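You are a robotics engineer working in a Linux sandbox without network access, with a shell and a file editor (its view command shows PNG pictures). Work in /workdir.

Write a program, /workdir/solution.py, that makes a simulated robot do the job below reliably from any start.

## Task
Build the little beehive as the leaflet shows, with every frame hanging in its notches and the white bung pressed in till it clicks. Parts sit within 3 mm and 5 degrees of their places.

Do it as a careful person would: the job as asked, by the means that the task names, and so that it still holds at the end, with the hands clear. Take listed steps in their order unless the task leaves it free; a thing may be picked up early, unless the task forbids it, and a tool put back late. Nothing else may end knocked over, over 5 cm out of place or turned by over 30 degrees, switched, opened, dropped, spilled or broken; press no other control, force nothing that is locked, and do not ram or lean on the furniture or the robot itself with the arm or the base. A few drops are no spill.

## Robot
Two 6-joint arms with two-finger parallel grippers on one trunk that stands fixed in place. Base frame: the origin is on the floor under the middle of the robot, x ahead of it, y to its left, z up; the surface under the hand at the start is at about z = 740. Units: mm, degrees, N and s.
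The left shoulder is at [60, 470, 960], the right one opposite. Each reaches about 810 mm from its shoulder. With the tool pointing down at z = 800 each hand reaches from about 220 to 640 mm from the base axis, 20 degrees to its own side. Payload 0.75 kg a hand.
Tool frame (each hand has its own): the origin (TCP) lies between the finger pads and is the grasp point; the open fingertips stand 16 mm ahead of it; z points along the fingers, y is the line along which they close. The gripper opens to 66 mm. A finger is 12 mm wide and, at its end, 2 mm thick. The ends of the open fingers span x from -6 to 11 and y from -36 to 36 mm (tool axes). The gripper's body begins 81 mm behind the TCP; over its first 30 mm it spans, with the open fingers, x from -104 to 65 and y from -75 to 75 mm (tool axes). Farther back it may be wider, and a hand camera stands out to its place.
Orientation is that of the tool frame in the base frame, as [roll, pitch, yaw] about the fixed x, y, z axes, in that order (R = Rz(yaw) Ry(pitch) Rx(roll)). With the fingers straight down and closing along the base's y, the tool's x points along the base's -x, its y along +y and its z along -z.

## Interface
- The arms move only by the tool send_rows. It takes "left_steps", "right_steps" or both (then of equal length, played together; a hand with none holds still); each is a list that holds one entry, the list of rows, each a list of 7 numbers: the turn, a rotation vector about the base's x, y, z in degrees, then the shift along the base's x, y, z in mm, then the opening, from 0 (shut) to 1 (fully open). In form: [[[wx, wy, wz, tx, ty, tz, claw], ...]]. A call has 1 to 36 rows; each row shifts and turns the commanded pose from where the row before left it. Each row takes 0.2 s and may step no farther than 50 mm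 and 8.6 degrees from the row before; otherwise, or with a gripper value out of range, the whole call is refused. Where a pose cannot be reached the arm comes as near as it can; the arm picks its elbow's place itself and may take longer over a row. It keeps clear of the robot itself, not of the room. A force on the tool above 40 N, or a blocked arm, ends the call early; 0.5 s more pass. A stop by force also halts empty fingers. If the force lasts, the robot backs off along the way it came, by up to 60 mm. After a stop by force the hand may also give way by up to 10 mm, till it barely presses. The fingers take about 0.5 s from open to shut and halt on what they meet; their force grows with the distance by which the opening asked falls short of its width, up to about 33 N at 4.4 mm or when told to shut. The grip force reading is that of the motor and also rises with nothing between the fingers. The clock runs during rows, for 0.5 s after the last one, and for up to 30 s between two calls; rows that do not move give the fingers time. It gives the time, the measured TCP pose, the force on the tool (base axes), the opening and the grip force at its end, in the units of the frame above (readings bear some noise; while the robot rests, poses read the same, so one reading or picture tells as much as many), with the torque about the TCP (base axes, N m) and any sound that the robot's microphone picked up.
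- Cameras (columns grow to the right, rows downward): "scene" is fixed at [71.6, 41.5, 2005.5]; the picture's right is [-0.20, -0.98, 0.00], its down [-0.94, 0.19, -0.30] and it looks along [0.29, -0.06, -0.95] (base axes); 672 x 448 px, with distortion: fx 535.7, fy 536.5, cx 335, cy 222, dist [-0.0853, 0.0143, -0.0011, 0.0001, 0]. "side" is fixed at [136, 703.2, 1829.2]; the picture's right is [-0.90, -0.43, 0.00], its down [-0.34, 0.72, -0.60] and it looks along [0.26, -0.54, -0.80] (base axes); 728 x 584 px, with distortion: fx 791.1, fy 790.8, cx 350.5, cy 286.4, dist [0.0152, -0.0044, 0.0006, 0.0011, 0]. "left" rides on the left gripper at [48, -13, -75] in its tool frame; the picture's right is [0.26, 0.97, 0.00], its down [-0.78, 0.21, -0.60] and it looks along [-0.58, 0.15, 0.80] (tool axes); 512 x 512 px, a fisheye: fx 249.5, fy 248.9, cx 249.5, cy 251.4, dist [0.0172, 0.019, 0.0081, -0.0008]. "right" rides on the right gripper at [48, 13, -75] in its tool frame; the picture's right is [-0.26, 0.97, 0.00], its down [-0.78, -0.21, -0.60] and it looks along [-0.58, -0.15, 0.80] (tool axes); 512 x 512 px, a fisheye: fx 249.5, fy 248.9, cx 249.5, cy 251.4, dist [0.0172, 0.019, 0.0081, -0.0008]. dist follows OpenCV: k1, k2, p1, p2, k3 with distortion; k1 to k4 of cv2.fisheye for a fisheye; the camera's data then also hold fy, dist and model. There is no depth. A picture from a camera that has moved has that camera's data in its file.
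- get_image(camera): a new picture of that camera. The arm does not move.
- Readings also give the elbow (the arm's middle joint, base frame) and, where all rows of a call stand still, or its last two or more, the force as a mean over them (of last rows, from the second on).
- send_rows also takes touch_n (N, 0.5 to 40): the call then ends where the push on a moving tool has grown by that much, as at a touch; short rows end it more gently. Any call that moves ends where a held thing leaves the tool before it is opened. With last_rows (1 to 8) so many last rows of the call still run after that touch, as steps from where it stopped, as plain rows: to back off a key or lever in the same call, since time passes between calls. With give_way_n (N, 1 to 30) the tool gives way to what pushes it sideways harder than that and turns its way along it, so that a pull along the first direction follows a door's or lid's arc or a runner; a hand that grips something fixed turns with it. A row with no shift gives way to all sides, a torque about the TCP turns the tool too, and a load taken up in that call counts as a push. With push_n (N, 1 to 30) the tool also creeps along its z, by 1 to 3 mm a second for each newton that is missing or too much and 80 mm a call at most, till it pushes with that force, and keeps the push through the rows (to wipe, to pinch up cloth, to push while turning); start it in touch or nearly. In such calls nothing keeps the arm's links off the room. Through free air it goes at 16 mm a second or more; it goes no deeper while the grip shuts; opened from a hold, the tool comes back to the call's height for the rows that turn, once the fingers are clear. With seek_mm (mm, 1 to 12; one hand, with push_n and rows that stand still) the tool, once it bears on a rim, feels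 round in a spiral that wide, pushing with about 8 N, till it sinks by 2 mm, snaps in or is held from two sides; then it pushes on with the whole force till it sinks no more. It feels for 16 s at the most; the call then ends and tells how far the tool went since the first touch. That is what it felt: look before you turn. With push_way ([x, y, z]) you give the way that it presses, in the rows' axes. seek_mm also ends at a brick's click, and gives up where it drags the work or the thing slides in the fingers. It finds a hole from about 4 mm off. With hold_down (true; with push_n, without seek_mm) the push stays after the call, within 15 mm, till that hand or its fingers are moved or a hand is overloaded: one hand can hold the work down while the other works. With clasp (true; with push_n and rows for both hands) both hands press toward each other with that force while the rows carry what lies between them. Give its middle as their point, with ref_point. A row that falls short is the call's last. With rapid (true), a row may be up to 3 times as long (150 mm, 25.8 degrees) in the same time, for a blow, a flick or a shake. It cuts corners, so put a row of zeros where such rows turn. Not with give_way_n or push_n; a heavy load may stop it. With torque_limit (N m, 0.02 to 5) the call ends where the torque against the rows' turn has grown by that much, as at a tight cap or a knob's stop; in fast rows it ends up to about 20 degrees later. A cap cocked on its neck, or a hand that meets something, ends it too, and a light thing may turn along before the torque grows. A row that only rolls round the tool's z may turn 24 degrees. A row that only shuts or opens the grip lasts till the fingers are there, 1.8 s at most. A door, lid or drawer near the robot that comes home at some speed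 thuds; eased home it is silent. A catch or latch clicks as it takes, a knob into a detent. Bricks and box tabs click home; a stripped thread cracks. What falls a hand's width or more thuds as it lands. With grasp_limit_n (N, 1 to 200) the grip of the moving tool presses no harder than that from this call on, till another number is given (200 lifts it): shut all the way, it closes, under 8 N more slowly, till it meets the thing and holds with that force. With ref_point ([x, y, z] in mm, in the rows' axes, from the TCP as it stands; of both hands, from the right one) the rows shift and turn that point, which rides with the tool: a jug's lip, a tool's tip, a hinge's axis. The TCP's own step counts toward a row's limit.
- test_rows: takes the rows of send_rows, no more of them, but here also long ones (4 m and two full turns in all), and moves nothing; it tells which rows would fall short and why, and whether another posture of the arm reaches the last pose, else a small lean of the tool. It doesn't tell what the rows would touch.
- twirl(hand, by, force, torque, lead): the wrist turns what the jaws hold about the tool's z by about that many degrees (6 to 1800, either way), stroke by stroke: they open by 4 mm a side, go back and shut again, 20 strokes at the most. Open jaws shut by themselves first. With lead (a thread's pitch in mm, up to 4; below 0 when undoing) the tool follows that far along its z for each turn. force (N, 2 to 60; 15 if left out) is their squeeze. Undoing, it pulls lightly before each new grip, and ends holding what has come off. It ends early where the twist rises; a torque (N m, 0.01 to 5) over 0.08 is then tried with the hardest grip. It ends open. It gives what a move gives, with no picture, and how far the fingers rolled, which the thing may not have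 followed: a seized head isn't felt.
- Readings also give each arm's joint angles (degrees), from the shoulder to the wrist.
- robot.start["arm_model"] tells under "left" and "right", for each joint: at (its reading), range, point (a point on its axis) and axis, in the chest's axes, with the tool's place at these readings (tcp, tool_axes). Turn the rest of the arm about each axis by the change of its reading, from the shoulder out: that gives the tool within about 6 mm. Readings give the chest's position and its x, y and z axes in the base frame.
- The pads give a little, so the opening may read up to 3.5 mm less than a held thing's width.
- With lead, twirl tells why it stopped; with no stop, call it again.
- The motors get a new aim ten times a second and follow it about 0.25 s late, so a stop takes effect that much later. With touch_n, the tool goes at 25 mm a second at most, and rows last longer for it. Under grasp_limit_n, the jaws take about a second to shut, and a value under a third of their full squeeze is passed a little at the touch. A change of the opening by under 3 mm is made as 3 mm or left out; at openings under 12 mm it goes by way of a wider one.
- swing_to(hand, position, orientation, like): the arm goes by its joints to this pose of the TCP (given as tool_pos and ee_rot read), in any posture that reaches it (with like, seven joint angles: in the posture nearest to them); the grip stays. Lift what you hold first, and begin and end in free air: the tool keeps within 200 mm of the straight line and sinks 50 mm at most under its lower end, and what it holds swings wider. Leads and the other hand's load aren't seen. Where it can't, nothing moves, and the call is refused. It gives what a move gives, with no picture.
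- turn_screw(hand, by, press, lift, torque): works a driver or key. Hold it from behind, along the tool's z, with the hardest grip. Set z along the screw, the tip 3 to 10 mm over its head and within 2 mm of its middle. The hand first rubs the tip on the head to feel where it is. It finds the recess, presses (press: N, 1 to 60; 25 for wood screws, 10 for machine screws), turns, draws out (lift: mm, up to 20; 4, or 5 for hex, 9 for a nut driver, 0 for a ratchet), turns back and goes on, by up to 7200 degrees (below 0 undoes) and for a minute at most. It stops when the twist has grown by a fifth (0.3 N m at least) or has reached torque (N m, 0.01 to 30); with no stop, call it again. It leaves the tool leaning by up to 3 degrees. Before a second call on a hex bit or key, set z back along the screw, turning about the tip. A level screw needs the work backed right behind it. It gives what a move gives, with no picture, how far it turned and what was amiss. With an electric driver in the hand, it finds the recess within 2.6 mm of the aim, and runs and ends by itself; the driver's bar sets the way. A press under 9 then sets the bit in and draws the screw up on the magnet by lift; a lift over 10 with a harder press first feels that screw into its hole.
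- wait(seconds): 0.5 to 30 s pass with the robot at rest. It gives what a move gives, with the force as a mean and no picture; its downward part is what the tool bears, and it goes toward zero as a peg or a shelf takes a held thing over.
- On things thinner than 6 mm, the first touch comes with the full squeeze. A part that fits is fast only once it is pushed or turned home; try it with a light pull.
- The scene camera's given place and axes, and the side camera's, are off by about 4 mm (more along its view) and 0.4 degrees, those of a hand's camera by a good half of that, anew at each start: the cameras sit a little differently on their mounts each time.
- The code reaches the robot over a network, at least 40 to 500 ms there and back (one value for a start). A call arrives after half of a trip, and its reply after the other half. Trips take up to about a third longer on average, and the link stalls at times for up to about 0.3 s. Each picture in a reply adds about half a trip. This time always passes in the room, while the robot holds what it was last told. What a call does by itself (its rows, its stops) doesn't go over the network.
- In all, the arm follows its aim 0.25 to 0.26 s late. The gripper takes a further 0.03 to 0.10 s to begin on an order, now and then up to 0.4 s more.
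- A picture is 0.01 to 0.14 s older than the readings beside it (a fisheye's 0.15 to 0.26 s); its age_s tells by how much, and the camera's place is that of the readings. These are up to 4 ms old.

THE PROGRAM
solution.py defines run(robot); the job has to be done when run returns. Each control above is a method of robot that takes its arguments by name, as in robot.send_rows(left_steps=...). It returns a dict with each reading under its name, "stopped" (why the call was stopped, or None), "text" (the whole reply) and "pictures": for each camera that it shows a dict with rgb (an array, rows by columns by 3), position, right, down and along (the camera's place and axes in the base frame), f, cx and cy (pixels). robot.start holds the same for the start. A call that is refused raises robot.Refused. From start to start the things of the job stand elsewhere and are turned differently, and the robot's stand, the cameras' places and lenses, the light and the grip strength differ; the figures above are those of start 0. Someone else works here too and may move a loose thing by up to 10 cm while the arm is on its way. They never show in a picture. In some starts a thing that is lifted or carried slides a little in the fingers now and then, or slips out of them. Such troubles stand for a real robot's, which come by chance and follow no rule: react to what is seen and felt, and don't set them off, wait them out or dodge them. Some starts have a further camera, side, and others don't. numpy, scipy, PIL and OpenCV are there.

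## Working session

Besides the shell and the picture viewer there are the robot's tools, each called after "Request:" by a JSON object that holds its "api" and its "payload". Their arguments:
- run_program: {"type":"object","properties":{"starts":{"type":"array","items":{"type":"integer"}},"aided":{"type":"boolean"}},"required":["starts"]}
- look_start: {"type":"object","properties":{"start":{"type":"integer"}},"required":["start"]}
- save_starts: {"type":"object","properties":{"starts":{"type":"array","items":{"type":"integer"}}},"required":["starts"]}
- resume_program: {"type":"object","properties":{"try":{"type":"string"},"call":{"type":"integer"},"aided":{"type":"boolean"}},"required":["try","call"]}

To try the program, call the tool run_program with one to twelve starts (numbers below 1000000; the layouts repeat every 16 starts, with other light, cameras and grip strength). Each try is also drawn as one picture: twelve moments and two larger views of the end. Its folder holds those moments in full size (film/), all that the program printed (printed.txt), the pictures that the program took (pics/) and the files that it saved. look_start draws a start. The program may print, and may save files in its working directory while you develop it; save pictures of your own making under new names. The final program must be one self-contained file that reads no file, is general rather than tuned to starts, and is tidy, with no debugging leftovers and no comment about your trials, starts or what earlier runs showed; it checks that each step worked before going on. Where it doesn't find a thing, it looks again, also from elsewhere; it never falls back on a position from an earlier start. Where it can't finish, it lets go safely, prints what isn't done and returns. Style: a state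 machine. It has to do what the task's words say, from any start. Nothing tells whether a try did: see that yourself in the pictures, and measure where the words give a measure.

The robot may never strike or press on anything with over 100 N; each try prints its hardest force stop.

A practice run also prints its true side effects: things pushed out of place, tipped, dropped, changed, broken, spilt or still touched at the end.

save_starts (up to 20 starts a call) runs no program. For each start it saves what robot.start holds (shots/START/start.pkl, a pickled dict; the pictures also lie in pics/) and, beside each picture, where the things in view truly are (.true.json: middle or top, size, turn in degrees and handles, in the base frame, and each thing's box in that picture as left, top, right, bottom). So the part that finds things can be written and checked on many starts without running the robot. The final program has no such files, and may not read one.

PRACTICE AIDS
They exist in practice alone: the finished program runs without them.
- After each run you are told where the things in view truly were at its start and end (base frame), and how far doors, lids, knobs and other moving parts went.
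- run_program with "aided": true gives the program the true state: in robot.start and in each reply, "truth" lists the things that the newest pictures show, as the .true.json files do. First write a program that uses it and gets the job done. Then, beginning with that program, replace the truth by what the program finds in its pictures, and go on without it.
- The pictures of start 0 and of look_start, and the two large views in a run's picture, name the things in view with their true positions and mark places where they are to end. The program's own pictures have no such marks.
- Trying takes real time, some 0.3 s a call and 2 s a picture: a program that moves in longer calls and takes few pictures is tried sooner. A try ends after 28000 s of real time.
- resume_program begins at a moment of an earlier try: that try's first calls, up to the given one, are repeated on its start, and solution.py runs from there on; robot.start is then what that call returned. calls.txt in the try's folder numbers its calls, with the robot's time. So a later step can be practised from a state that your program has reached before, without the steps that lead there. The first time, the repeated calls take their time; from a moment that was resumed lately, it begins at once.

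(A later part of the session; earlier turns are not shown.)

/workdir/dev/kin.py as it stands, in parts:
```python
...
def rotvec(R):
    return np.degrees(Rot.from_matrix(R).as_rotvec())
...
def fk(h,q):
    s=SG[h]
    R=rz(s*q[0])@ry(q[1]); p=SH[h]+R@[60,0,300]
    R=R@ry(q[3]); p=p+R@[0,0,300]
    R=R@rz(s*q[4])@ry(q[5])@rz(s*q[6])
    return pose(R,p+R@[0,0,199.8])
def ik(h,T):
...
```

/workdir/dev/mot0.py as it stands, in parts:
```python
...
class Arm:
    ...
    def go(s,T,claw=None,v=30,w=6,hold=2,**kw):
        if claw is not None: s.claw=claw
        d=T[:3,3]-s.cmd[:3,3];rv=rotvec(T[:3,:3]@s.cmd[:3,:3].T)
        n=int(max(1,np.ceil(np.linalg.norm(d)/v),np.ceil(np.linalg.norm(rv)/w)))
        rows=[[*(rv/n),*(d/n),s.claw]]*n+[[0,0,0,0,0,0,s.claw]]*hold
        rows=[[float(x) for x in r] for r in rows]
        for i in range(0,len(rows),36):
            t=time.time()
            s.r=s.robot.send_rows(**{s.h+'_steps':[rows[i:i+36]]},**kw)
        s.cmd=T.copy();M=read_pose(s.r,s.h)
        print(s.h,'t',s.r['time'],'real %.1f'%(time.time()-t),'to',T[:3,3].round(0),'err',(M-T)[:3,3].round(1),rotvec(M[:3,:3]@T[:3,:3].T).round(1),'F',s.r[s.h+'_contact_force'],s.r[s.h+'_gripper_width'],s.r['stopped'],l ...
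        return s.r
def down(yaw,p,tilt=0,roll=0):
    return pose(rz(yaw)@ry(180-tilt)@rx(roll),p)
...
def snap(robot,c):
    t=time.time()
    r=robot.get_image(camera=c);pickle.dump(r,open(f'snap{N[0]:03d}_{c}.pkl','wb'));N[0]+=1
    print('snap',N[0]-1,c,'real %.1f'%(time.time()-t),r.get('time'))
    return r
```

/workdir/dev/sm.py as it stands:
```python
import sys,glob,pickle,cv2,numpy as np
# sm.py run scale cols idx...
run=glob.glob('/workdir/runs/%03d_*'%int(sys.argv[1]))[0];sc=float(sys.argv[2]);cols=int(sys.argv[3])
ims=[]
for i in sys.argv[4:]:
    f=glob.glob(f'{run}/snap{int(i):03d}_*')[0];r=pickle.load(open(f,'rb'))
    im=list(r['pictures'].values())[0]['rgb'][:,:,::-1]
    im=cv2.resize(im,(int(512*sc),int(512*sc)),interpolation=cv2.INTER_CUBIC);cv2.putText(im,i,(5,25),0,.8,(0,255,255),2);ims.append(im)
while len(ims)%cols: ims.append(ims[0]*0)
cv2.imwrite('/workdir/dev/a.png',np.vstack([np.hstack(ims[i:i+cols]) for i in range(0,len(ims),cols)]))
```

View /workdir/dev/b.png

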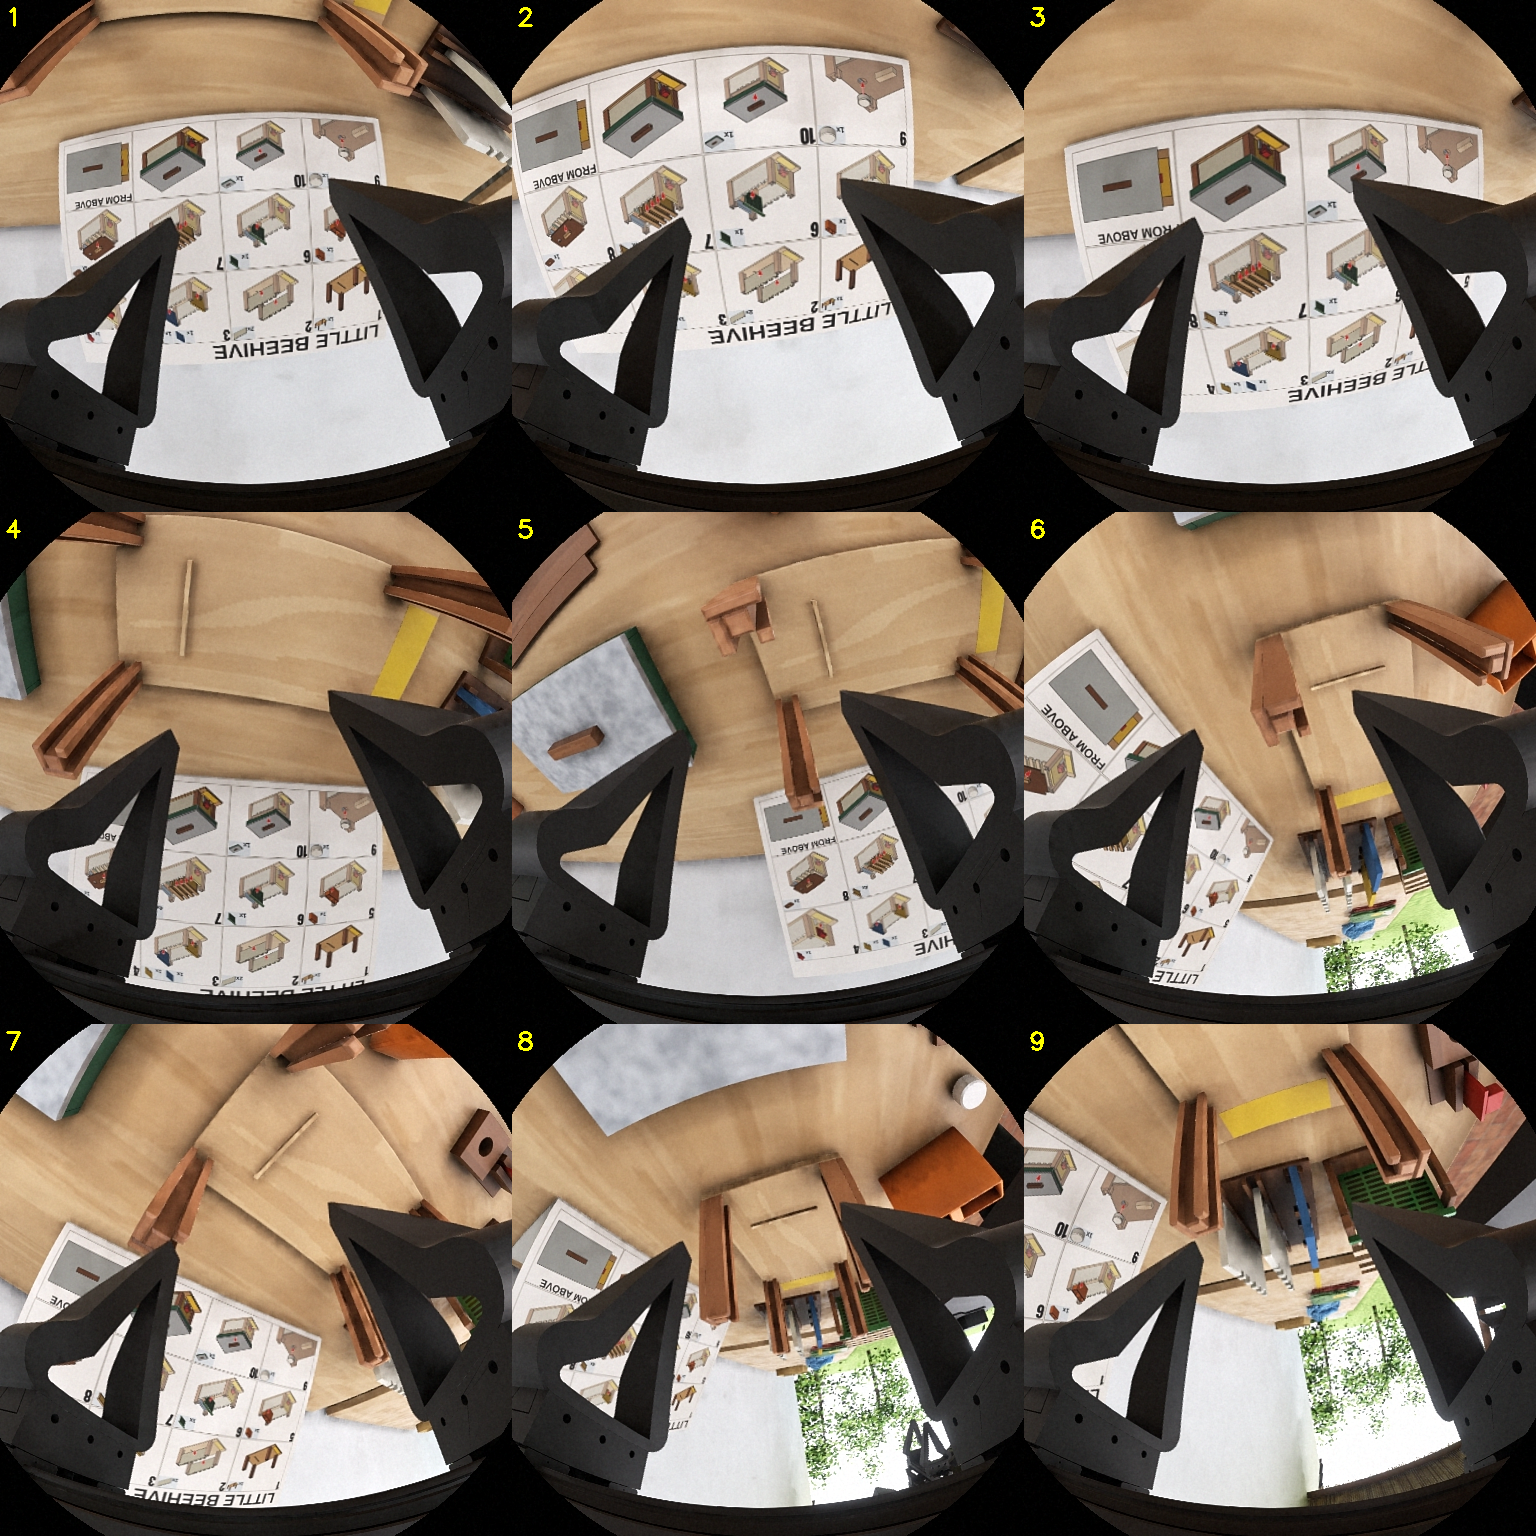

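View /workdir/dev/a.png

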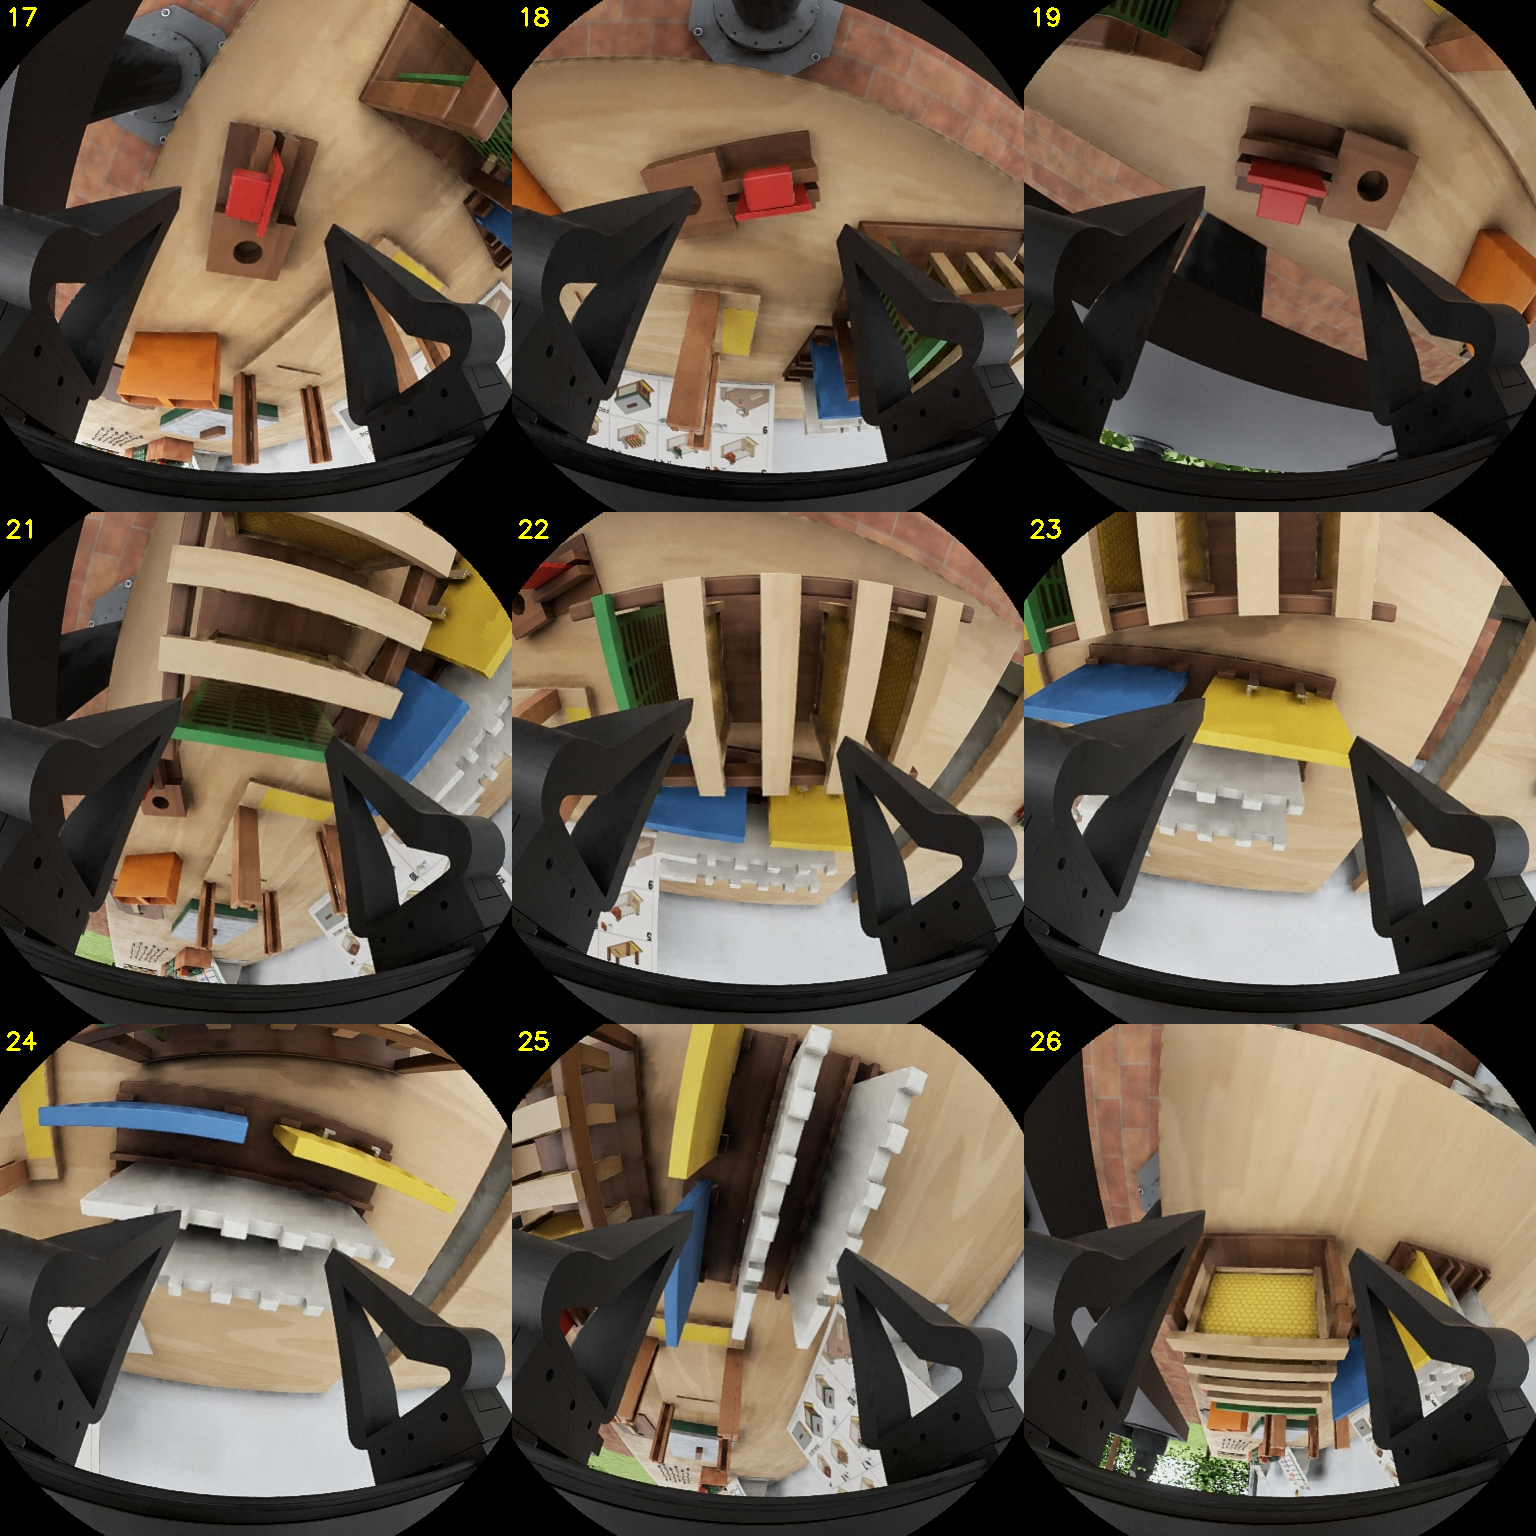

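```bash
cd /workdir && cat > dev/zoom.py <<'E'
import sys,glob,pickle,cv2,numpy as np
# zoom.py cols size run:idx:x:y:half ...
cols=int(sys.argv[1]);S=int(sys.argv[2]);ims=[]
for a in sys.argv[3:]:
    run,i,x,y,h=map(int,a.split(':'))
    f=glob.glob(f'/workdir/runs/{run:03d}_*/snap{i:03d}_*')[0];r=pickle.load(open(f,'rb'))
    im=list(r['pictures'].values())[0]['rgb'][:,:,::-1];k=S/2/h
    im=cv2.warpAffine(im,np.float32([[k,0,S/2-k*x],[0,k,S/2-k*y]]),(S,S),flags=cv2.INTER_CUBIC)
    cv2.putText(im,a,(5,20),0,.6,(0,255,255),2);ims.append(im)
while len(ims)%cols: ims.append(ims[0]*0)
cv2.imwrite('/workdir/dev/a.png',np.vstack([np.hstack(ims[i:i+cols]) for i in range(0,len(ims),cols)]))
E
python3 dev/zoom.py 3 450 4:5:228:105:50 4:6:255:200:45 4:6:470:140:45 4:1:400:65:45 4:9:385:130:45 4:17:258:185:65 4:23:250:185:50 4:24:355:125:50 4:18:260:185:55
cat > dev/e2.py <<'E'
def run(robot):
    L=Arm(robot,'left');R=Arm(robot,'right')
    for f in (robot.send_rows,robot.swing_to,robot.test_rows,robot.wait): print(f)
    r=robot.test_rows(right_steps=[[[0,0,0,500,0,0,1]]]);print(r)
    R.go(down(40,[430,-240,950]),0)
    R.go(down(40,[430,-240,830]),0);snap(robot,'right')
    for y in range(-200,-90,10):
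        r=R.go(down(40,[436,y,830]),0,v=5)
    r=snap(robot,'right');print([t for t in r['truth'] if 'floor' in t['name']])
    R.go(down(40,[400,-150,830]),0)
    R.go(down(40,[400,-240,1000]),0)
    r=robot.wait(seconds=.5);print(r['text']);print(r.get('truth'))
E
cat dev/kin.py dev/mot0.py dev/e2.py > solution.py
```

```text
(no output)
```

View /workdir/dev/a.png

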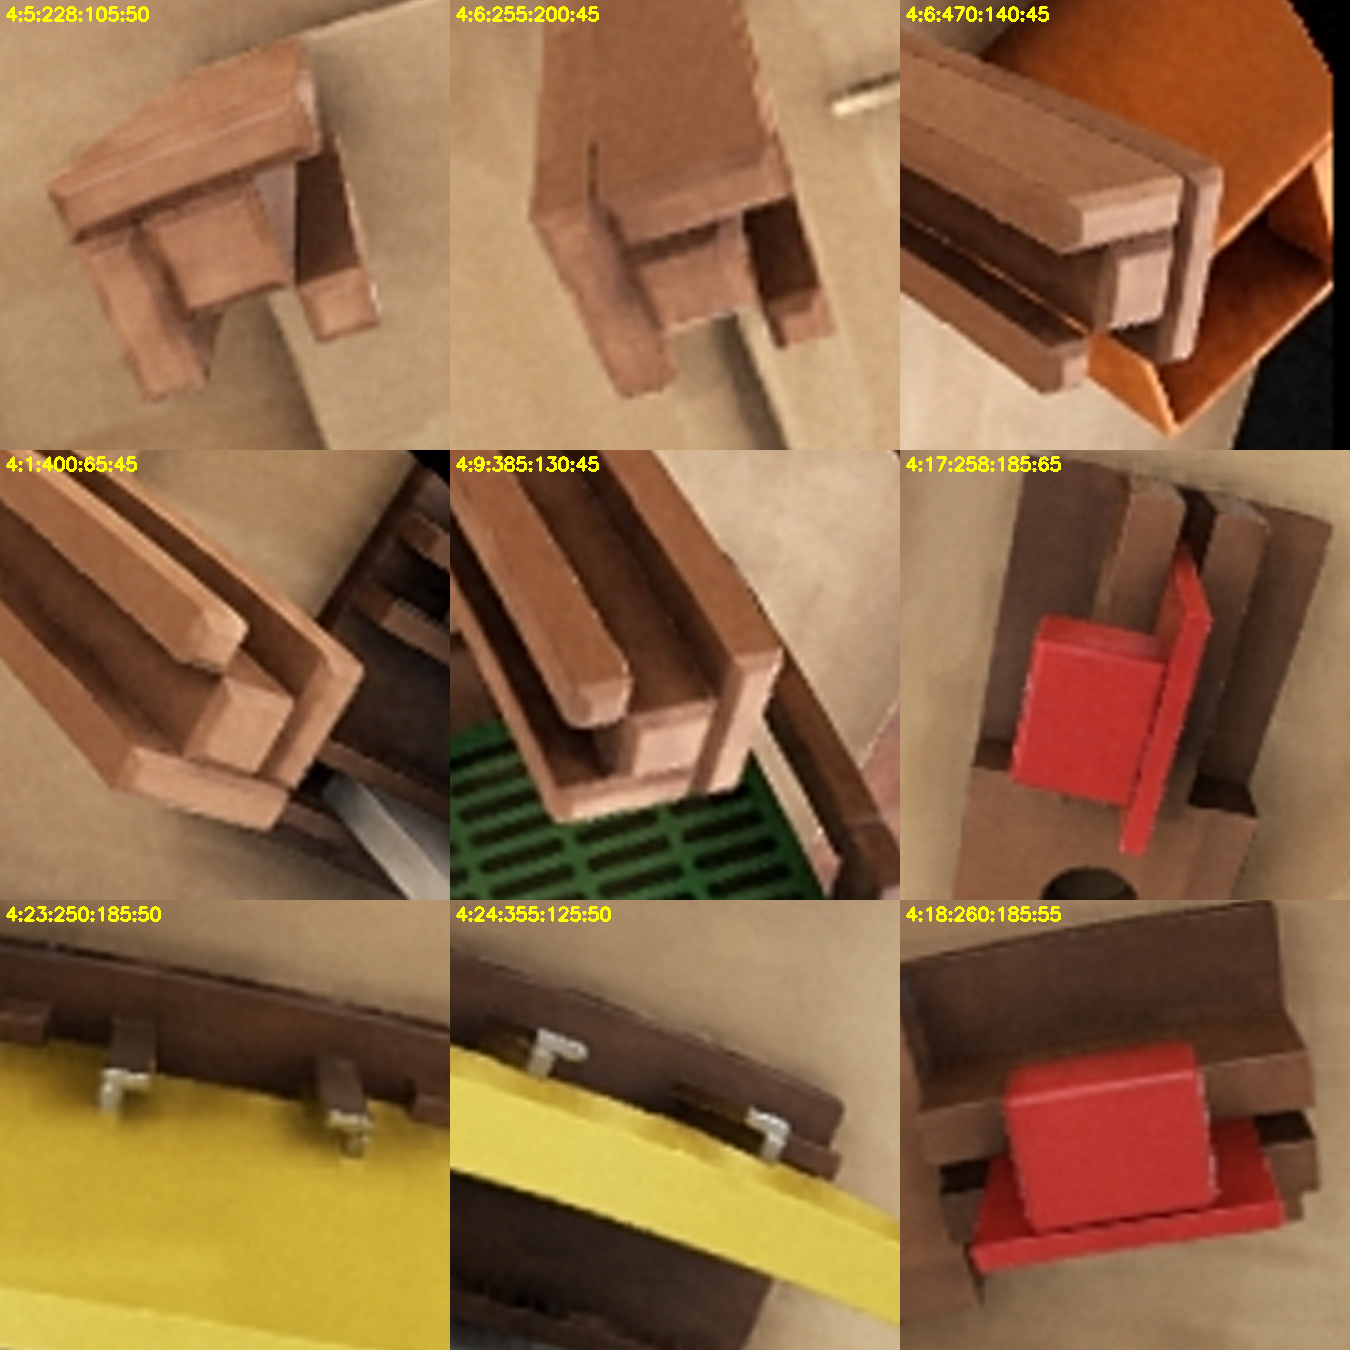

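Request:
{"api": "run_program", "payload": {"starts": [3], "aided": true}}

```text
start 3: the program ran to its end; ended at 30 s after 19 calls; force stops 0; side effects: none; picture: runs/005_start3/film.png
truly, at the start (base frame, mm): hive floor middle [489.0, -54.0, 809.0], turned -85.0 degrees; notched side wall middle [531.0, 281.0, 798.0], turned -90.0 degrees; notched side wall middle [583.0, 281.0, 798.0], turned -90.0 degrees; end wall middle [479.0, 213.0, 798.0], turned -90.0 degrees; entrance wall middle [475.0, 349.0, 798.0], turned -90.0 degrees; wax frame middle [331.0, 352.0, 808.0], turned -78.0 degrees; wax frame middle [341.0, 309.0, 808.0], turned -78.0 degrees; wax frame middle [350.0, 267.0, 808.0], turned -78.0 degrees; wax frame middle [360.0, 224.0, 808.0], turned -78.0 degrees; queen excluder middle [369.0, 181.0, 802.0], turned -78.0 degrees; candy feeder middle [325.0, -167.0, 782.0], turned 128.0 degrees; entrance gate middle [281.0, 57.0, 770.0], turned -68.0 degrees; crown board middle [312.0, -415.0, 751.0], turned -80.0 degrees; hive roof middle [512.0, -428.0, 768.0], turned 90.0 degrees; feed hole bung middle [298.0, -258.0, 750.0], turned -82.0 degrees; frame cradle middle [350.0, 267.0, 791.0], turned -78.0 degrees
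truly, at the end (base frame, mm): hive floor middle [517.0, 57.0, 809.0], turned -96.0 degrees; notched side wall middle [540.0, 317.0, 798.0], turned -96.0 degrees; notched side wall middle [591.0, 312.0, 798.0], turned -96.0 degrees; end wall middle [482.0, 256.0, 798.0], turned -96.0 degrees; entrance wall middle [491.0, 390.0, 798.0], turned -96.0 degrees; wax frame middle [331.0, 352.0, 808.0], turned -78.0 degrees; wax frame middle [341.0, 309.0, 808.0], turned -78.0 degrees; wax frame middle [350.0, 267.0, 808.0], turned -78.0 degrees; wax frame middle [360.0, 224.0, 808.0], turned -78.0 degrees; queen excluder middle [369.0, 181.0, 802.0], turned -78.0 degrees; candy feeder middle [325.0, -167.0, 782.0], turned 128.0 degrees; entrance gate middle [281.0, 57.0, 770.0], turned -68.0 degrees; crown board middle [312.0, -415.0, 751.0], turned -80.0 degrees; hive roof middle [512.0, -428.0, 768.0], turned 90.0 degrees; feed hole bung middle [298.0, -258.0, 750.0], turned -82.0 degrees; frame cradle middle [350.0, 267.0, 791.0], turned -78.0 degrees
force: 25.4
right_joint angles: [33.3, 11.9, 0.0, 87.9, 0.9, 82.3, -6.8]
right_elbow: [160.0, -404.0, 1241.1]
chest position: [0.0, -0.1, 959.9]
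chest axes: [[1.0, 0.0, 0.0], [0.0, 1.0, 0.0], [0.0, 0.0, 1.0]]
[{'name': 'hive floor', 'centre': [517.0, 57.0, 809.0], 'size': [278.0, 148.0, 138.0], 'yaw': -96.0, 'tilt': 0, 'foot_top_z': [740.0, 878.0]}, {'name': 'notched side wall', 'centre': [540.0, 317.0, 798.0], 'size': [201.0, 10.0, 100.0], 'yaw': -96.0, 'tilt': 0, 'foot_top_z': [748.0, 848.0]}, {'name': 'notched side wall', 'centre': [591.0, 312.0, 798.0], 'size': [201.0, 10.0, 100.0], 'yaw': -96.0, 'tilt': 0, 'foot_top_z': [748.0, 848.0]}, {'name': 'end wall', 'centre': [482.0, 256.0, 798.0], 'size': [112.0, 10.0, 100.0], 'yaw': -96.0, 'tilt': 0, 'foot_top_z': [748.0, 848.0]}, {'name': 'entrance wall', 'centre': [491.0, 390.0, 798.0], 'size': [112.0, 18.0, 100.0], 'yaw': -96.0, 'tilt': 0, 'foot_top_z': [748.0, 848.0]}, {'name': 'wax frame', 'centre': [331.0, 352.0, 808.0], 'size': [18.0, 134.0, 85.0], 'yaw': -78.0, 'tilt': 0, 'foot_top_z': [766.0, 851.0]}, {'name': 'wax frame', 'centre': [341.0, 309.0, 808.0], 'size': [18.0, 134.0, 85.0], 'yaw': -78.0, 'tilt': 0, 'foot_top_z': [766.0, 851.0]}, {'name': 'wax frame', 'centre': [350.0, 267.0, 808.0], 'size': [18.0, 134.0, 85.0], 'yaw': -78.0, 'tilt': 0, 'foot_top_z': [766.0, 851.0]}, {'name': 'wax frame', 'centre': [360.0, 224.0, 808.0], 'size': [18.0, 134.0, 85.0], 'yaw': -78.0, 'tilt': 0, 'foot_top_z': [766.0, 851.0]}, {'name': 'queen excluder', 'centre': [369.0, 181.0, 802.0], 'size': [8.0, 134.0, 98.0], 'yaw': -78.0, 'tilt': 0, 'foot_top_z': [753.0, 851.0]}, {'name': 'candy feeder', 'centre': [325.0, -167.0, 782.0], 'size': [34.0, 108.0, 84.0], 'yaw': 128.0, 'tilt': 0, 'foot_top_z': [740.0, 824.0]}, {'name': 'entrance gate', 'centre': [281.0, 57.0, 770.0], 'size': [40.0, 23.0, 52.0], 'yaw': -68.0, 'tilt': 3, 'foot_top_z': [743.0, 796.0]}, {'name': 'crown board',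 'centre': [312.0, -415.0, 751.0], 'size': [224.0, 134.0, 22.0], 'yaw': -80.0, 'tilt': 0, 'foot_top_z': [740.0, 762.0]}, {'name': 'hive roof', 'centre': [512.0, -428.0, 768.0], 'size': [255.0, 165.0, 56.0], 'yaw': 90.0, 'tilt': 0, 'foot_top_z': [740.0, 796.0]}, {'name': 'feed hole bung', 'centre': [298.0, -258.0, 750.0], 'size': [30.0, 30.0, 20.0], 'yaw': -82.0, 'tilt': 0, 'foot_top_z': [740.0, 760.0]}, {'name': 'frame cradle', 'centre': [350.0, 267.0, 791.0], 'size': [230.0, 134.0, 102.0], 'yaw': -78.0, 'tilt': 0, 'foot_top_z': [740.0, 842.0]}]
```

```bash
cd /workdir && head -26 runs/005_start3/printed.txt | cut -c1-700; python3 dev/sm.py 4 0.9 3 11 12 13 14 15 20
```

```text
<function Robot.__getattr__.<locals>.call at 0x7f09956d7e20>
<function Robot.__getattr__.<locals>.call at 0x7f09957640e0>
<function Robot.__getattr__.<locals>.call at 0x7f09953b8b80>
<function Robot.__getattr__.<locals>.call at 0x7f09953b8c20>
{'stopped': None, 'text': 'right hand would fall short: row 1 (row 1: the arm is stretched; short by 362.0 mm and 0.0 degrees; no clear posture reaches the last pose from here)', 'right hand would fall short': 'row 1 (row 1: the arm is stretched; short by 362.0 mm and 0.0 degrees; no clear posture reaches the last pose from here)', 'truth': [{'name': 'hive floor', 'centre': [489.0, -54.0, 809.0], 'size': [278.0, 148.0, 138.0], 'yaw': -85.0, 'tilt': 0, 'foot_top_z': [740.0, 878.0]}, {'name': 'notched side wall', 'centre': [531.0, 281.0, 798.0], 'size': [201.0, 10.0, 100.0], 'yaw': -90.0, 'tilt': 0, 'foot_top_z': [748.0, 848.0]}, {'name': 'notched side wall', 'centre': [583.0, 281.0, 798.0], '
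right t 2.8 real 1.5 to [ 430. -240.  950.] err [-3.4  2.4  8.1] [1.  0.2 0. ] F [2.0, 0.9, 4.3] 0.0 None [] dq [ 0.  -0.8  0.  -0.3  1.   0.9 -0.2]
right t 4.8 real 1.2 to [ 430. -240.  830.] err [-1.9  0.1  6.7] [0.9 0.1 0.1] F [2.0, 1.5, 4.0] 0.0 None [] dq [-0.3 -1.   0.   0.4  1.   0.3 -1. ]
snap 0 right real 0.9 None
right t 8.2 real 2.3 to [ 436. -200.  830.] err [-1.  -9.2  5. ] [ 0.5  0.3 -0.3] F [-8.0, -8.5, 3.0] 0.0 None [] dq [-1.2 -1.4  0.   1.5  0.7  0.  -1.3]
right t 9.8 real 1.5 to [ 436. -190.  830.] err [ 0.7 -9.   5. ] [ 0.6  0.2 -0.3] F [-7.2, -10.0, 4.3] 0.0 None [] dq [-1.2 -1.2  0.   1.2  0.7  0.  -1.3]
right t 11.3 real 1.5 to [ 436. -180.  830.] err [ 0.5 -8.7  5. ] [ 0.5  0.3 -0.3] F [-8.7, -11.2, 4.8] 0.0 None [] dq [-1.1 -1.2  0.   1.1  0.7  0.1 -1.1]
right t 12.9 real 1.8 to [ 436. -170.  830.] err [-0.6 -7.9  4.1] [ 0.5  0.3 -0.3] F [-8.6, -10.2, 3.7] 0.0 None [] dq [-1.  -1.3  0.   1.5  0.7 -0.2 -1. ]
right t 14.5 real 1.5 to [ 436. -160.  830.] err [ 0.3 -8.4  5. ] [ 0.5  0.3 -0.3] F [-9.0, -12.2, 4.6] 0.0 None [] dq [-1.  -1.3  0.   1.3  0.7  0.  -1.1]
right t 16.1 real 1.5 to [ 436. -150.  830.] err [ 0.8 -8.1  5. ] [ 0.5  0.3 -0.3] F [-7.9, -10.9, 4.4] 0.0 None [] dq [-1.  -1.2  0.   1.2  0.6 -0.1 -1.1]
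right t 17.6 real 1.9 to [ 436. -140.  830.] err [ 1.9 -9.1  5.4] [ 0.4  0.3 -0.4] F [-9.6, -12.9, 4.9] 0.0 None [] dq [-1.1 -1.2  0.   1.1  0.5  0.1 -1. ]
right t 19.2 real 2.4 to [ 436. -130.  830.] err [ 2.  -9.7  5.4] [ 0.4  0.3 -0.5] F [-9.3, -13.8, 4.7] 0.0 None [] dq [-1.1 -1.3  0.   1.3  0.5 -0.1 -0.9]
right t 20.8 real 2.2 to [ 436. -120.  830.] err [  1.5 -10.6   4.7] [ 0.4  0.2 -0.4] F [-9.8, -14.8, 6.1] 0.0 None [] dq [-1.1 -1.4  0.   1.8  0.5 -0.4 -0.9]
right t 22.4 real 2.2 to [ 436. -110.  830.] err [  1.8 -10.9   4.5] [ 0.3  0.3 -0.5] F [-9.5, -14.7, 5.7] 0.0 None [] dq [-1.2 -1.6  0.   2.1  0.5 -0.5 -1. ]
right t 24.0 real 2.2 to [ 436. -100.  830.] err [ 2.7 -9.5  5.2] [ 0.4  0.2 -0.3] F [-9.9, -15.9, 6.0] 0.0 None [] dq [-1.1 -1.4  0.   1.5  0.5 -0.3 -1. ]
snap 1 right real 1.2 None
[{'name': 'hive floor', 'centre': [517.0, 57.0, 809.0], 'size': [278.0, 148.0, 138.0], 'yaw': -96.0, 'tilt': 0, 'foot_top_z': [740.0, 878.0]}]
right t 26.2 real 1.6 to [ 400. -150.  830.] err [ -4.4  -5.2 -12.4] [-0.7  1.8 -0. ] F [6.9, 7.8, -3.9] 0.0 None [] dq [-0.4  1.3  0.   0.6  0.8 -0.  -0.9]
right t 28.8 real 1.6 to [ 400. -240. 1000.] err [-0.5 -2.7 -9.2] [-0.4  2.2 -0. ] F [-0.6, 1.0, -5.6] 0.0 None [] dq [-0.8  1.4  0.  -0.1  0.9  0.8 -0.9]
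time: 30.0
left_tool_pos: [318.4, 156.9, 1070.6]
left_ee_rot: [179.5, -0.6, 180.0]
```

View /workdir/dev/a.png

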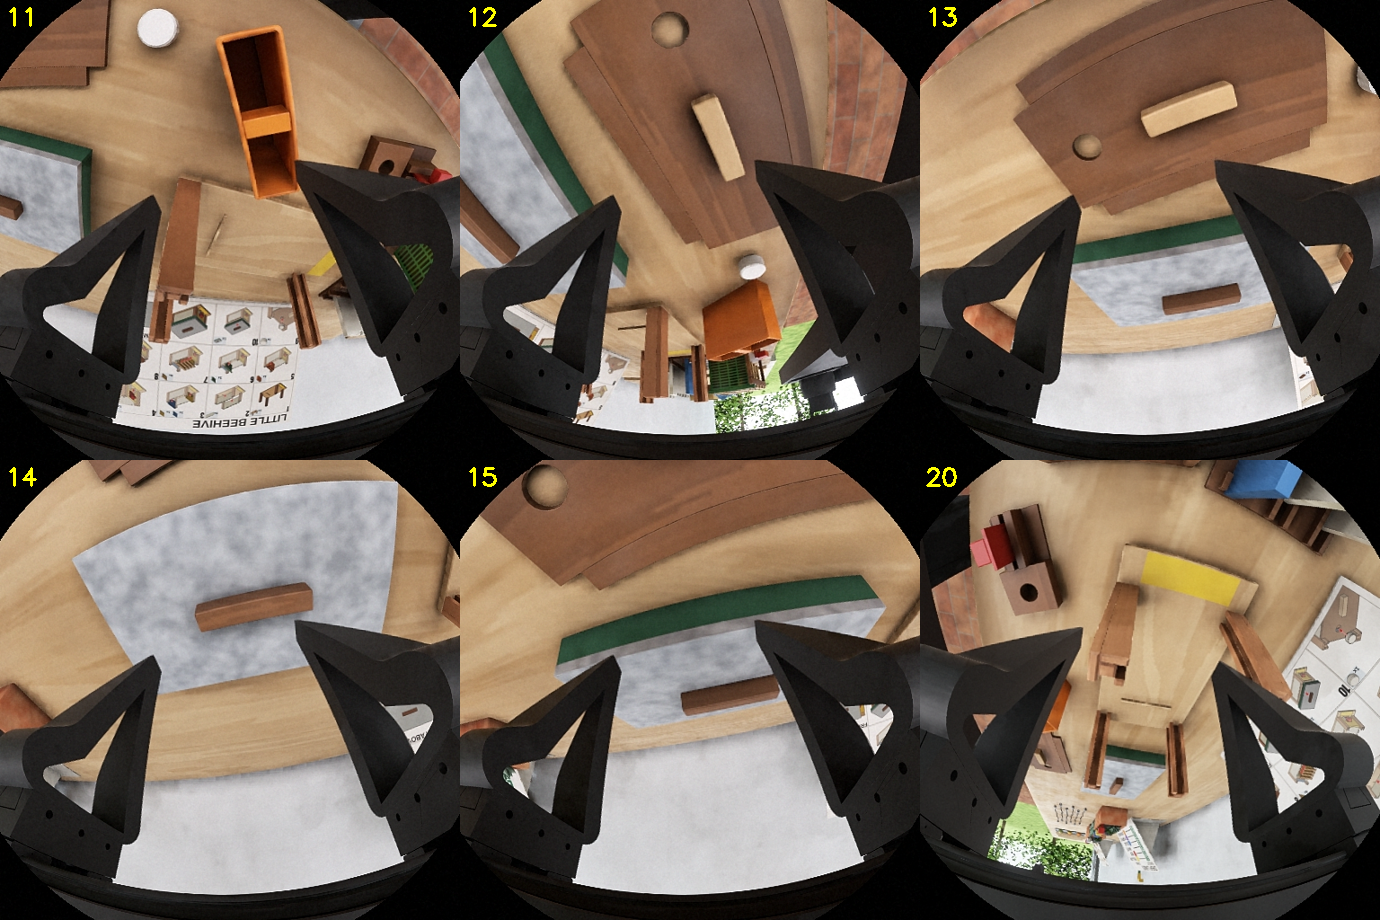

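```bash
cd /workdir && cat > dev/e3.py <<'E'
def run(robot):
    L=Arm(robot,'left');R=Arm(robot,'right')
    log=[]
    def both(ql,qr,hold=0):
        kw={}
        for a,q in ((L,ql),(R,qr)):
            T=fk(a.h,q);d=T[:3,3]-a.cmd[:3,3];rv=rotvec(T[:3,:3]@a.cmd[:3,:3].T);a.cmd=T
            kw[a.h+'_steps']=[[[*map(float,rv),*map(float,d),a.claw]]+[[0,0,0,0,0,0,a.claw]]*hold]
        r=robot.send_rows(**kw);r.pop('truth',None);log.append((ql.copy(),qr.copy(),r))
    L.go(down(-40,[500,150,980],25));R.go(down(40,[380,-300,950],0))
    ql=ik('left',L.cmd);qr=ik('right',R.cmd);m=np.array([1,1,0,-1,1,1,1.])
    for st,n in ((.2,18),(-.2,20),(.5,6),(.05,12),(-1,3),(-.1,6),(3,1),(0,2),(-3,1),(0,2)):
        for i in range(n):
            ql=ql+st*m;qr=qr+st*m;both(ql,qr)
    pickle.dump(log,open('log.pkl','wb'))
    R.go(down(90,[330,-100,1000],0))
    L.go(down(-90,[330,150,1000],0))
    L.go(down(-90,[330,20,950],50))
    for yaw in (90,45,0,-45,-90):
        for cl in (1,.15):
            R.go(down(yaw,[330,-70,980],0),cl);snap(robot,'left');snap(robot,'right')
    for cl in (0,.3,.5,.7):
        R.go(R.cmd,cl);snap(robot,'left');snap(robot,'right')
    snap(robot,'side')
E
cat dev/kin.py dev/mot0.py dev/e3.py > solution.py
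```

```text
(no output)
```

Request:
{"api": "run_program", "payload": {"starts": [3,9]}}

```text
start 3: the program ran to its end; ended at 124 s after 119 calls; force stops 0; side effects: none; picture: runs/006_start3/film.png
truly, at the start (base frame, mm): hive floor middle [489.0, -54.0, 809.0], turned -85.0 degrees; notched side wall middle [531.0, 281.0, 798.0], turned -90.0 degrees; notched side wall middle [583.0, 281.0, 798.0], turned -90.0 degrees; end wall middle [479.0, 213.0, 798.0], turned -90.0 degrees; entrance wall middle [475.0, 349.0, 798.0], turned -90.0 degrees; wax frame middle [331.0, 352.0, 808.0], turned -78.0 degrees; wax frame middle [341.0, 309.0, 808.0], turned -78.0 degrees; wax frame middle [350.0, 267.0, 808.0], turned -78.0 degrees; wax frame middle [360.0, 224.0, 808.0], turned -78.0 degrees; queen excluder middle [369.0, 181.0, 802.0], turned -78.0 degrees; candy feeder middle [325.0, -167.0, 782.0], turned 128.0 degrees; entrance gate middle [281.0, 57.0, 770.0], turned -68.0 degrees; crown board middle [312.0, -415.0, 751.0], turned -80.0 degrees; hive roof middle [512.0, -428.0, 768.0], turned 90.0 degrees; feed hole bung middle [298.0, -258.0, 750.0], turned -82.0 degrees; frame cradle middle [350.0, 267.0, 791.0], turned -78.0 degrees
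truly, at the end (base frame, mm): hive floor middle [489.0, -54.0, 809.0], turned -85.0 degrees; notched side wall middle [531.0, 281.0, 798.0], turned -90.0 degrees; notched side wall middle [583.0, 281.0, 798.0], turned -90.0 degrees; end wall middle [479.0, 213.0, 798.0], turned -90.0 degrees; entrance wall middle [475.0, 349.0, 798.0], turned -90.0 degrees; wax frame middle [331.0, 352.0, 808.0], turned -78.0 degrees; wax frame middle [341.0, 309.0, 808.0], turned -78.0 degrees; wax frame middle [350.0, 267.0, 808.0], turned -78.0 degrees; wax frame middle [360.0, 224.0, 808.0], turned -78.0 degrees; queen excluder middle [369.0, 181.0, 802.0], turned -78.0 degrees; candy feeder middle [325.0, -167.0, 782.0], turned 128.0 degrees; entrance gate middle [281.0, 57.0, 770.0], turned -68.0 degrees; crown board middle [312.0, -415.0, 751.0], turned -80.0 degrees; hive roof middle [512.0, -428.0, 768.0], turned 90.0 degrees; feed hole bung middle [298.0, -258.0, 750.0], turned -82.0 degrees; small parts block middle [301.0, 35.0, 753.0], turned -68.0 degrees
1.8 to [330. -70. 980.] err [-1.3 -0.9  3.6] [0.7 0.6 0.2] F [2.1, 2.3, 4.3] 65.7 None [] dq [-0.3 -0.5  0.   0.1  0.9  0.1 -0.6]
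snap 4 left real 1.2 None
snap 5 right real 1.0 None
right t 95.4 real 1.1 to [330. -70. 980.] err [-1.3 -0.9  3.6] [0.7 0.6 0.2] F [1.6, 0.5, 2.5] 9.1 None [] dq [-0.3 -0.5  0.   0.1  0.9  0.1 -0.6]
snap 6 left real 1.0 None
snap 7 right real 1.2 None
right t 99.0 real 1.8 to [330. -70. 980.] err [-1.6 -1.1  0.5] [ 0.2 -0.2  0.1] F [1.8, 2.4, 2.2] 65.9 None [] dq [ 0.1 -0.5  0.   0.7 -0.1 -0.5  0. ]
snap 8 left real 1.2 None
snap 9 right real 1.2 None
right t 101.6 real 1.1 to [330. -70. 980.] err [-1.6 -0.7 -0.2] [ 0.3 -0.2  0.1] F [2.6, 4.8, 2.7] 9.2 None [] dq [ 0.1 -0.5  0.   0.9  0.  -0.7  0. ]
snap 10 left real 1.0 None
snap 11 right real 1.0 None
right t 105.1 real 1.7 to [330. -70. 980.] err [-1.2 -2.6  0.9] [-0.7 -0.6  0.1] F [-7.0, -10.7, -1.7] 65.9 None [] dq [ 0.3 -0.3  0.   0.4 -0.9  0.2  0.2]
snap 12 left real 1.1 None
snap 13 right real 1.0 None
right t 107.5 real 0.9 to [330. -70. 980.] err [-1.1 -2.4  0.9] [-0.6 -0.6  0.1] F [-0.5, -2.5, 0.9] 10.2 None [] dq [ 0.3 -0.3  0.   0.4 -0.8  0.2  0.2]
snap 14 left real 0.9 None
snap 15 right real 1.0 None
right t 111.1 real 1.7 to [330. -70. 980.] err [-2.3 -1.8  1.3] [-1.5 -0.4  0.3] F [-6.6, -11.0, -3.0] 65.9 None [] dq [ 0.5  0.2  0.  -0.6 -1.1  1.4  0.3]
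snap 16 left real 1.2 None
snap 17 right real 1.0 None
right t 113.7 real 1.1 to [330. -70. 980.] err [-2.4 -1.8  1.3] [-1.5 -0.3  0. ] F [-6.4, -11.3, -4.3] 9.2 None [] dq [ 0.5  0.3  0.  -0.7 -1.1  1.5  0.6]
snap 18 left real 1.0 None
snap 19 right real 0.9 None
right t 115.9 real 0.9 to [330. -70. 980.] err [-2.3 -1.4  1.3] [-1.4 -0.3  0. ] F [-2.3, -2.5, 1.7] 0.0 None [] dq [ 0.5  0.3  0.  -0.7 -1.1  1.4  0.6]
snap 20 left real 0.9 None
snap 21 right real 1.0 None
right t 118.3 real 1.0 to [330. -70. 980.] err [-2.4 -1.6  1.3] [-1.5 -0.3  0. ] F [-6.0, -11.6, -2.7] 20.0 None [] dq [ 0.5  0.3  0.  -0.7 -1.1  1.5  0.6]
snap 22 left real 1.2 None
snap 23 right real 1.0 None
right t 120.6 real 1.0 to [330. -70. 980.] err [-2.3 -1.4  1.4] [-1.4 -0.3  0. ] F [-1.4, -2.2, 1.0] 33.0 None [] dq [ 0.5  0.3  0.  -0.7 -1.   1.4  0.6]
snap 24 left real 0.9 None
snap 25 right real 1.0 None
right t 122.8 real 0.9 to [330. -70. 980.] err [-2.5 -1.6  1.3] [-1.6 -0.2  0. ] F [-7.2, -10.1, -4.3] 46.1 None [] dq [ 0.5  0.4  0.  -0.8 -1.   1.6  0.6]
snap 26 left real 0.9 None
snap 27 right real 1.0 None
snap 28 side real 1.0 None

start 9: the program ran to its end; ended at 97 s after 119 calls; force stops 0; side effects: none; picture: runs/006_start9/film.png
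truly, at the start (base frame, mm): hive floor middle [537.0, -11.0, 809.0], turned -123.0 degrees; notched side wall middle [575.0, 317.0, 798.0], turned -77.0 degrees; notched side wall middle [625.0, 329.0, 798.0], turned -77.0 degrees; end wall middle [540.0, 239.0, 798.0], turned -77.0 degrees; entrance wall middle [505.0, 371.0, 798.0], turned -77.0 degrees; wax frame middle [353.0, 382.0, 808.0], turned -89.0 degrees; wax frame middle [354.0, 338.0, 808.0], turned -89.0 degrees; wax frame middle [354.0, 294.0, 808.0], turned -89.0 degrees; wax frame middle [354.0, 250.0, 808.0], turned -89.0 degrees; queen excluder middle [355.0, 206.0, 802.0], turned -89.0 degrees; candy feeder middle [354.0, -105.0, 782.0], turned -14.0 degrees; entrance gate middle [330.0, 99.0, 770.0], turned -91.0 degrees; crown board middle [398.0, -336.0, 751.0], turned -96.0 degrees; hive roof middle [605.0, -332.0, 768.0], turned -86.0 degrees; feed hole bung middle [293.0, -152.0, 750.0], turned -6.0 degrees; small parts block middle [340.0, 71.0, 753.0], turned -91.0 degrees
truly, at the end (base frame, mm): hive floor middle [537.0, -11.0, 809.0], turned -123.0 degrees; notched side wall middle [575.0, 317.0, 798.0], turned -77.0 degrees; notched side wall middle [625.0, 329.0, 798.0], turned -77.0 degrees; end wall middle [540.0, 239.0, 798.0], turned -77.0 degrees; entrance wall middle [505.0, 371.0, 798.0], turned -77.0 degrees; wax frame middle [353.0, 382.0, 808.0], turned -89.0 degrees; wax frame middle [354.0, 338.0, 808.0], turned -89.0 degrees; wax frame middle [354.0, 294.0, 808.0], turned -89.0 degrees; wax frame middle [354.0, 250.0, 808.0], turned -89.0 degrees; queen excluder middle [355.0, 206.0, 802.0], turned -89.0 degrees; candy feeder middle [354.0, -105.0, 782.0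], turned -14.0 degrees; entrance gate middle [330.0, 99.0, 770.0], turned -91.0 degrees; crown board middle [398.0, -336.0, 751.0], turned -96.0 degrees; hive roof middle [605.0, -332.0, 768.0], turned -86.0 degrees; feed hole bung middle [293.0, -152.0, 750.0], turned -6.0 degrees; small parts block middle [340.0, 71.0, 753.0], turned -91.0 degrees
eal 1.6 to [330. -70. 980.] err [-0.3 -0.8 -2.4] [ 0.2  1.1 -0. ] F [3.9, 5.5, 1.8] 66.0 None [] dq [-0.4  0.3  0.  -0.1  1.   0.2 -0.6]
snap 4 left real 0.8 None
snap 5 right real 0.8 None
right t 77.3 real 0.9 to [330. -70. 980.] err [-0.1 -1.5 -2.4] [-0.1  1.  -0. ] F [-1.7, -2.7, -2.5] 9.9 None [] dq [-0.4  0.3  0.   0.   0.8  0.4 -0.6]
snap 6 left real 0.9 None
snap 7 right real 0.9 None
right t 80.0 real 1.6 to [330. -70. 980.] err [-0.9 -0.6 -4. ] [-0.3  0.4  0.2] F [3.3, 5.0, 0.3] 66.0 None [] dq [ 0.   0.3  0.   0.2  0.2 -0.1 -0.3]
snap 8 left real 1.1 None
snap 9 right real 0.9 None
right t 81.8 real 1.0 to [330. -70. 980.] err [-0.9 -0.6 -4. ] [-0.3  0.4 -0.1] F [3.4, 5.0, 0.9] 9.0 None [] dq [ 0.   0.3  0.   0.2  0.2 -0.1  0. ]
snap 10 left real 0.9 None
snap 11 right real 0.8 None
right t 84.6 real 1.6 to [330. -70. 980.] err [-0.9 -1.4 -3.4] [-0.9 -0.2 -0.1] F [0.3, -0.9, -0.7] 65.7 None [] dq [ 0.3  0.3  0.   0.1 -0.7  0.2  0.3]
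snap 12 left real 0.8 None
snap 13 right real 0.9 None
right t 86.2 real 0.8 to [330. -70. 980.] err [-1.2 -1.7 -3.3] [-1.1 -0.2 -0.1] F [-1.3, -1.6, -1.3] 10.5 None [] dq [ 0.3  0.3  0.   0.1 -0.7  0.4  0.4]
snap 14 left real 1.0 None
snap 15 right real 0.7 None
right t 88.9 real 1.6 to [330. -70. 980.] err [-1.4 -2.9 -0.4] [-1.8 -0.5 -0.1] F [-4.5, -9.0, -3.5] 65.7 None [] dq [ 0.5  0.3  0.  -0.4 -1.4  1.3  0.7]
snap 16 left real 0.8 None
snap 17 right real 0.9 None
right t 90.7 real 1.0 to [330. -70. 980.] err [-1.6 -2.3  2.3] [-1.7 -0.5 -0.1] F [-7.6, -11.0, -3.8] 9.9 None [] dq [ 0.5  0.3  0.  -0.9 -1.3  1.7  0.7]
snap 18 left real 0.8 None
snap 19 right real 0.8 None
right t 92.3 real 0.8 to [330. -70. 980.] err [-1.8 -2.2  2.3] [-1.7 -0.4 -0.1] F [-5.3, -7.2, -3.9] 0.0 None [] dq [ 0.5  0.3  0.  -0.9 -1.3  1.7  0.7]
snap 20 left real 1.1 None
snap 21 right real 0.8 None
right t 93.9 real 0.7 to [330. -70. 980.] err [-1.9 -2.1  2.3] [-1.7 -0.4 -0.1] F [-5.7, -7.3, -2.6] 20.1 None [] dq [ 0.5  0.3  0.  -0.9 -1.2  1.7  0.7]
snap 22 left real 0.8 None
snap 23 right real 0.8 None
right t 95.4 real 0.8 to [330. -70. 980.] err [-1.3 -1.9  2.3] [-1.6 -0.6 -0.2] F [0.4, -0.2, 1.1] 32.9 None [] dq [ 0.5  0.3  0.  -0.9 -1.3  1.6  0.7]
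snap 24 left real 0.9 None
snap 25 right real 0.9 None
right t 97.0 real 0.8 to [330. -70. 980.] err [-1.5 -1.8  2.3] [-1.6 -0.5 -0.2] F [-2.2, -4.3, -1.2] 45.9 None [] dq [ 0.5  0.3  0.  -0.9 -1.3  1.6  0.7]
snap 26 left real 0.9 None
snap 27 right real 0.8 None
snap 28 side real 0.8 None
```

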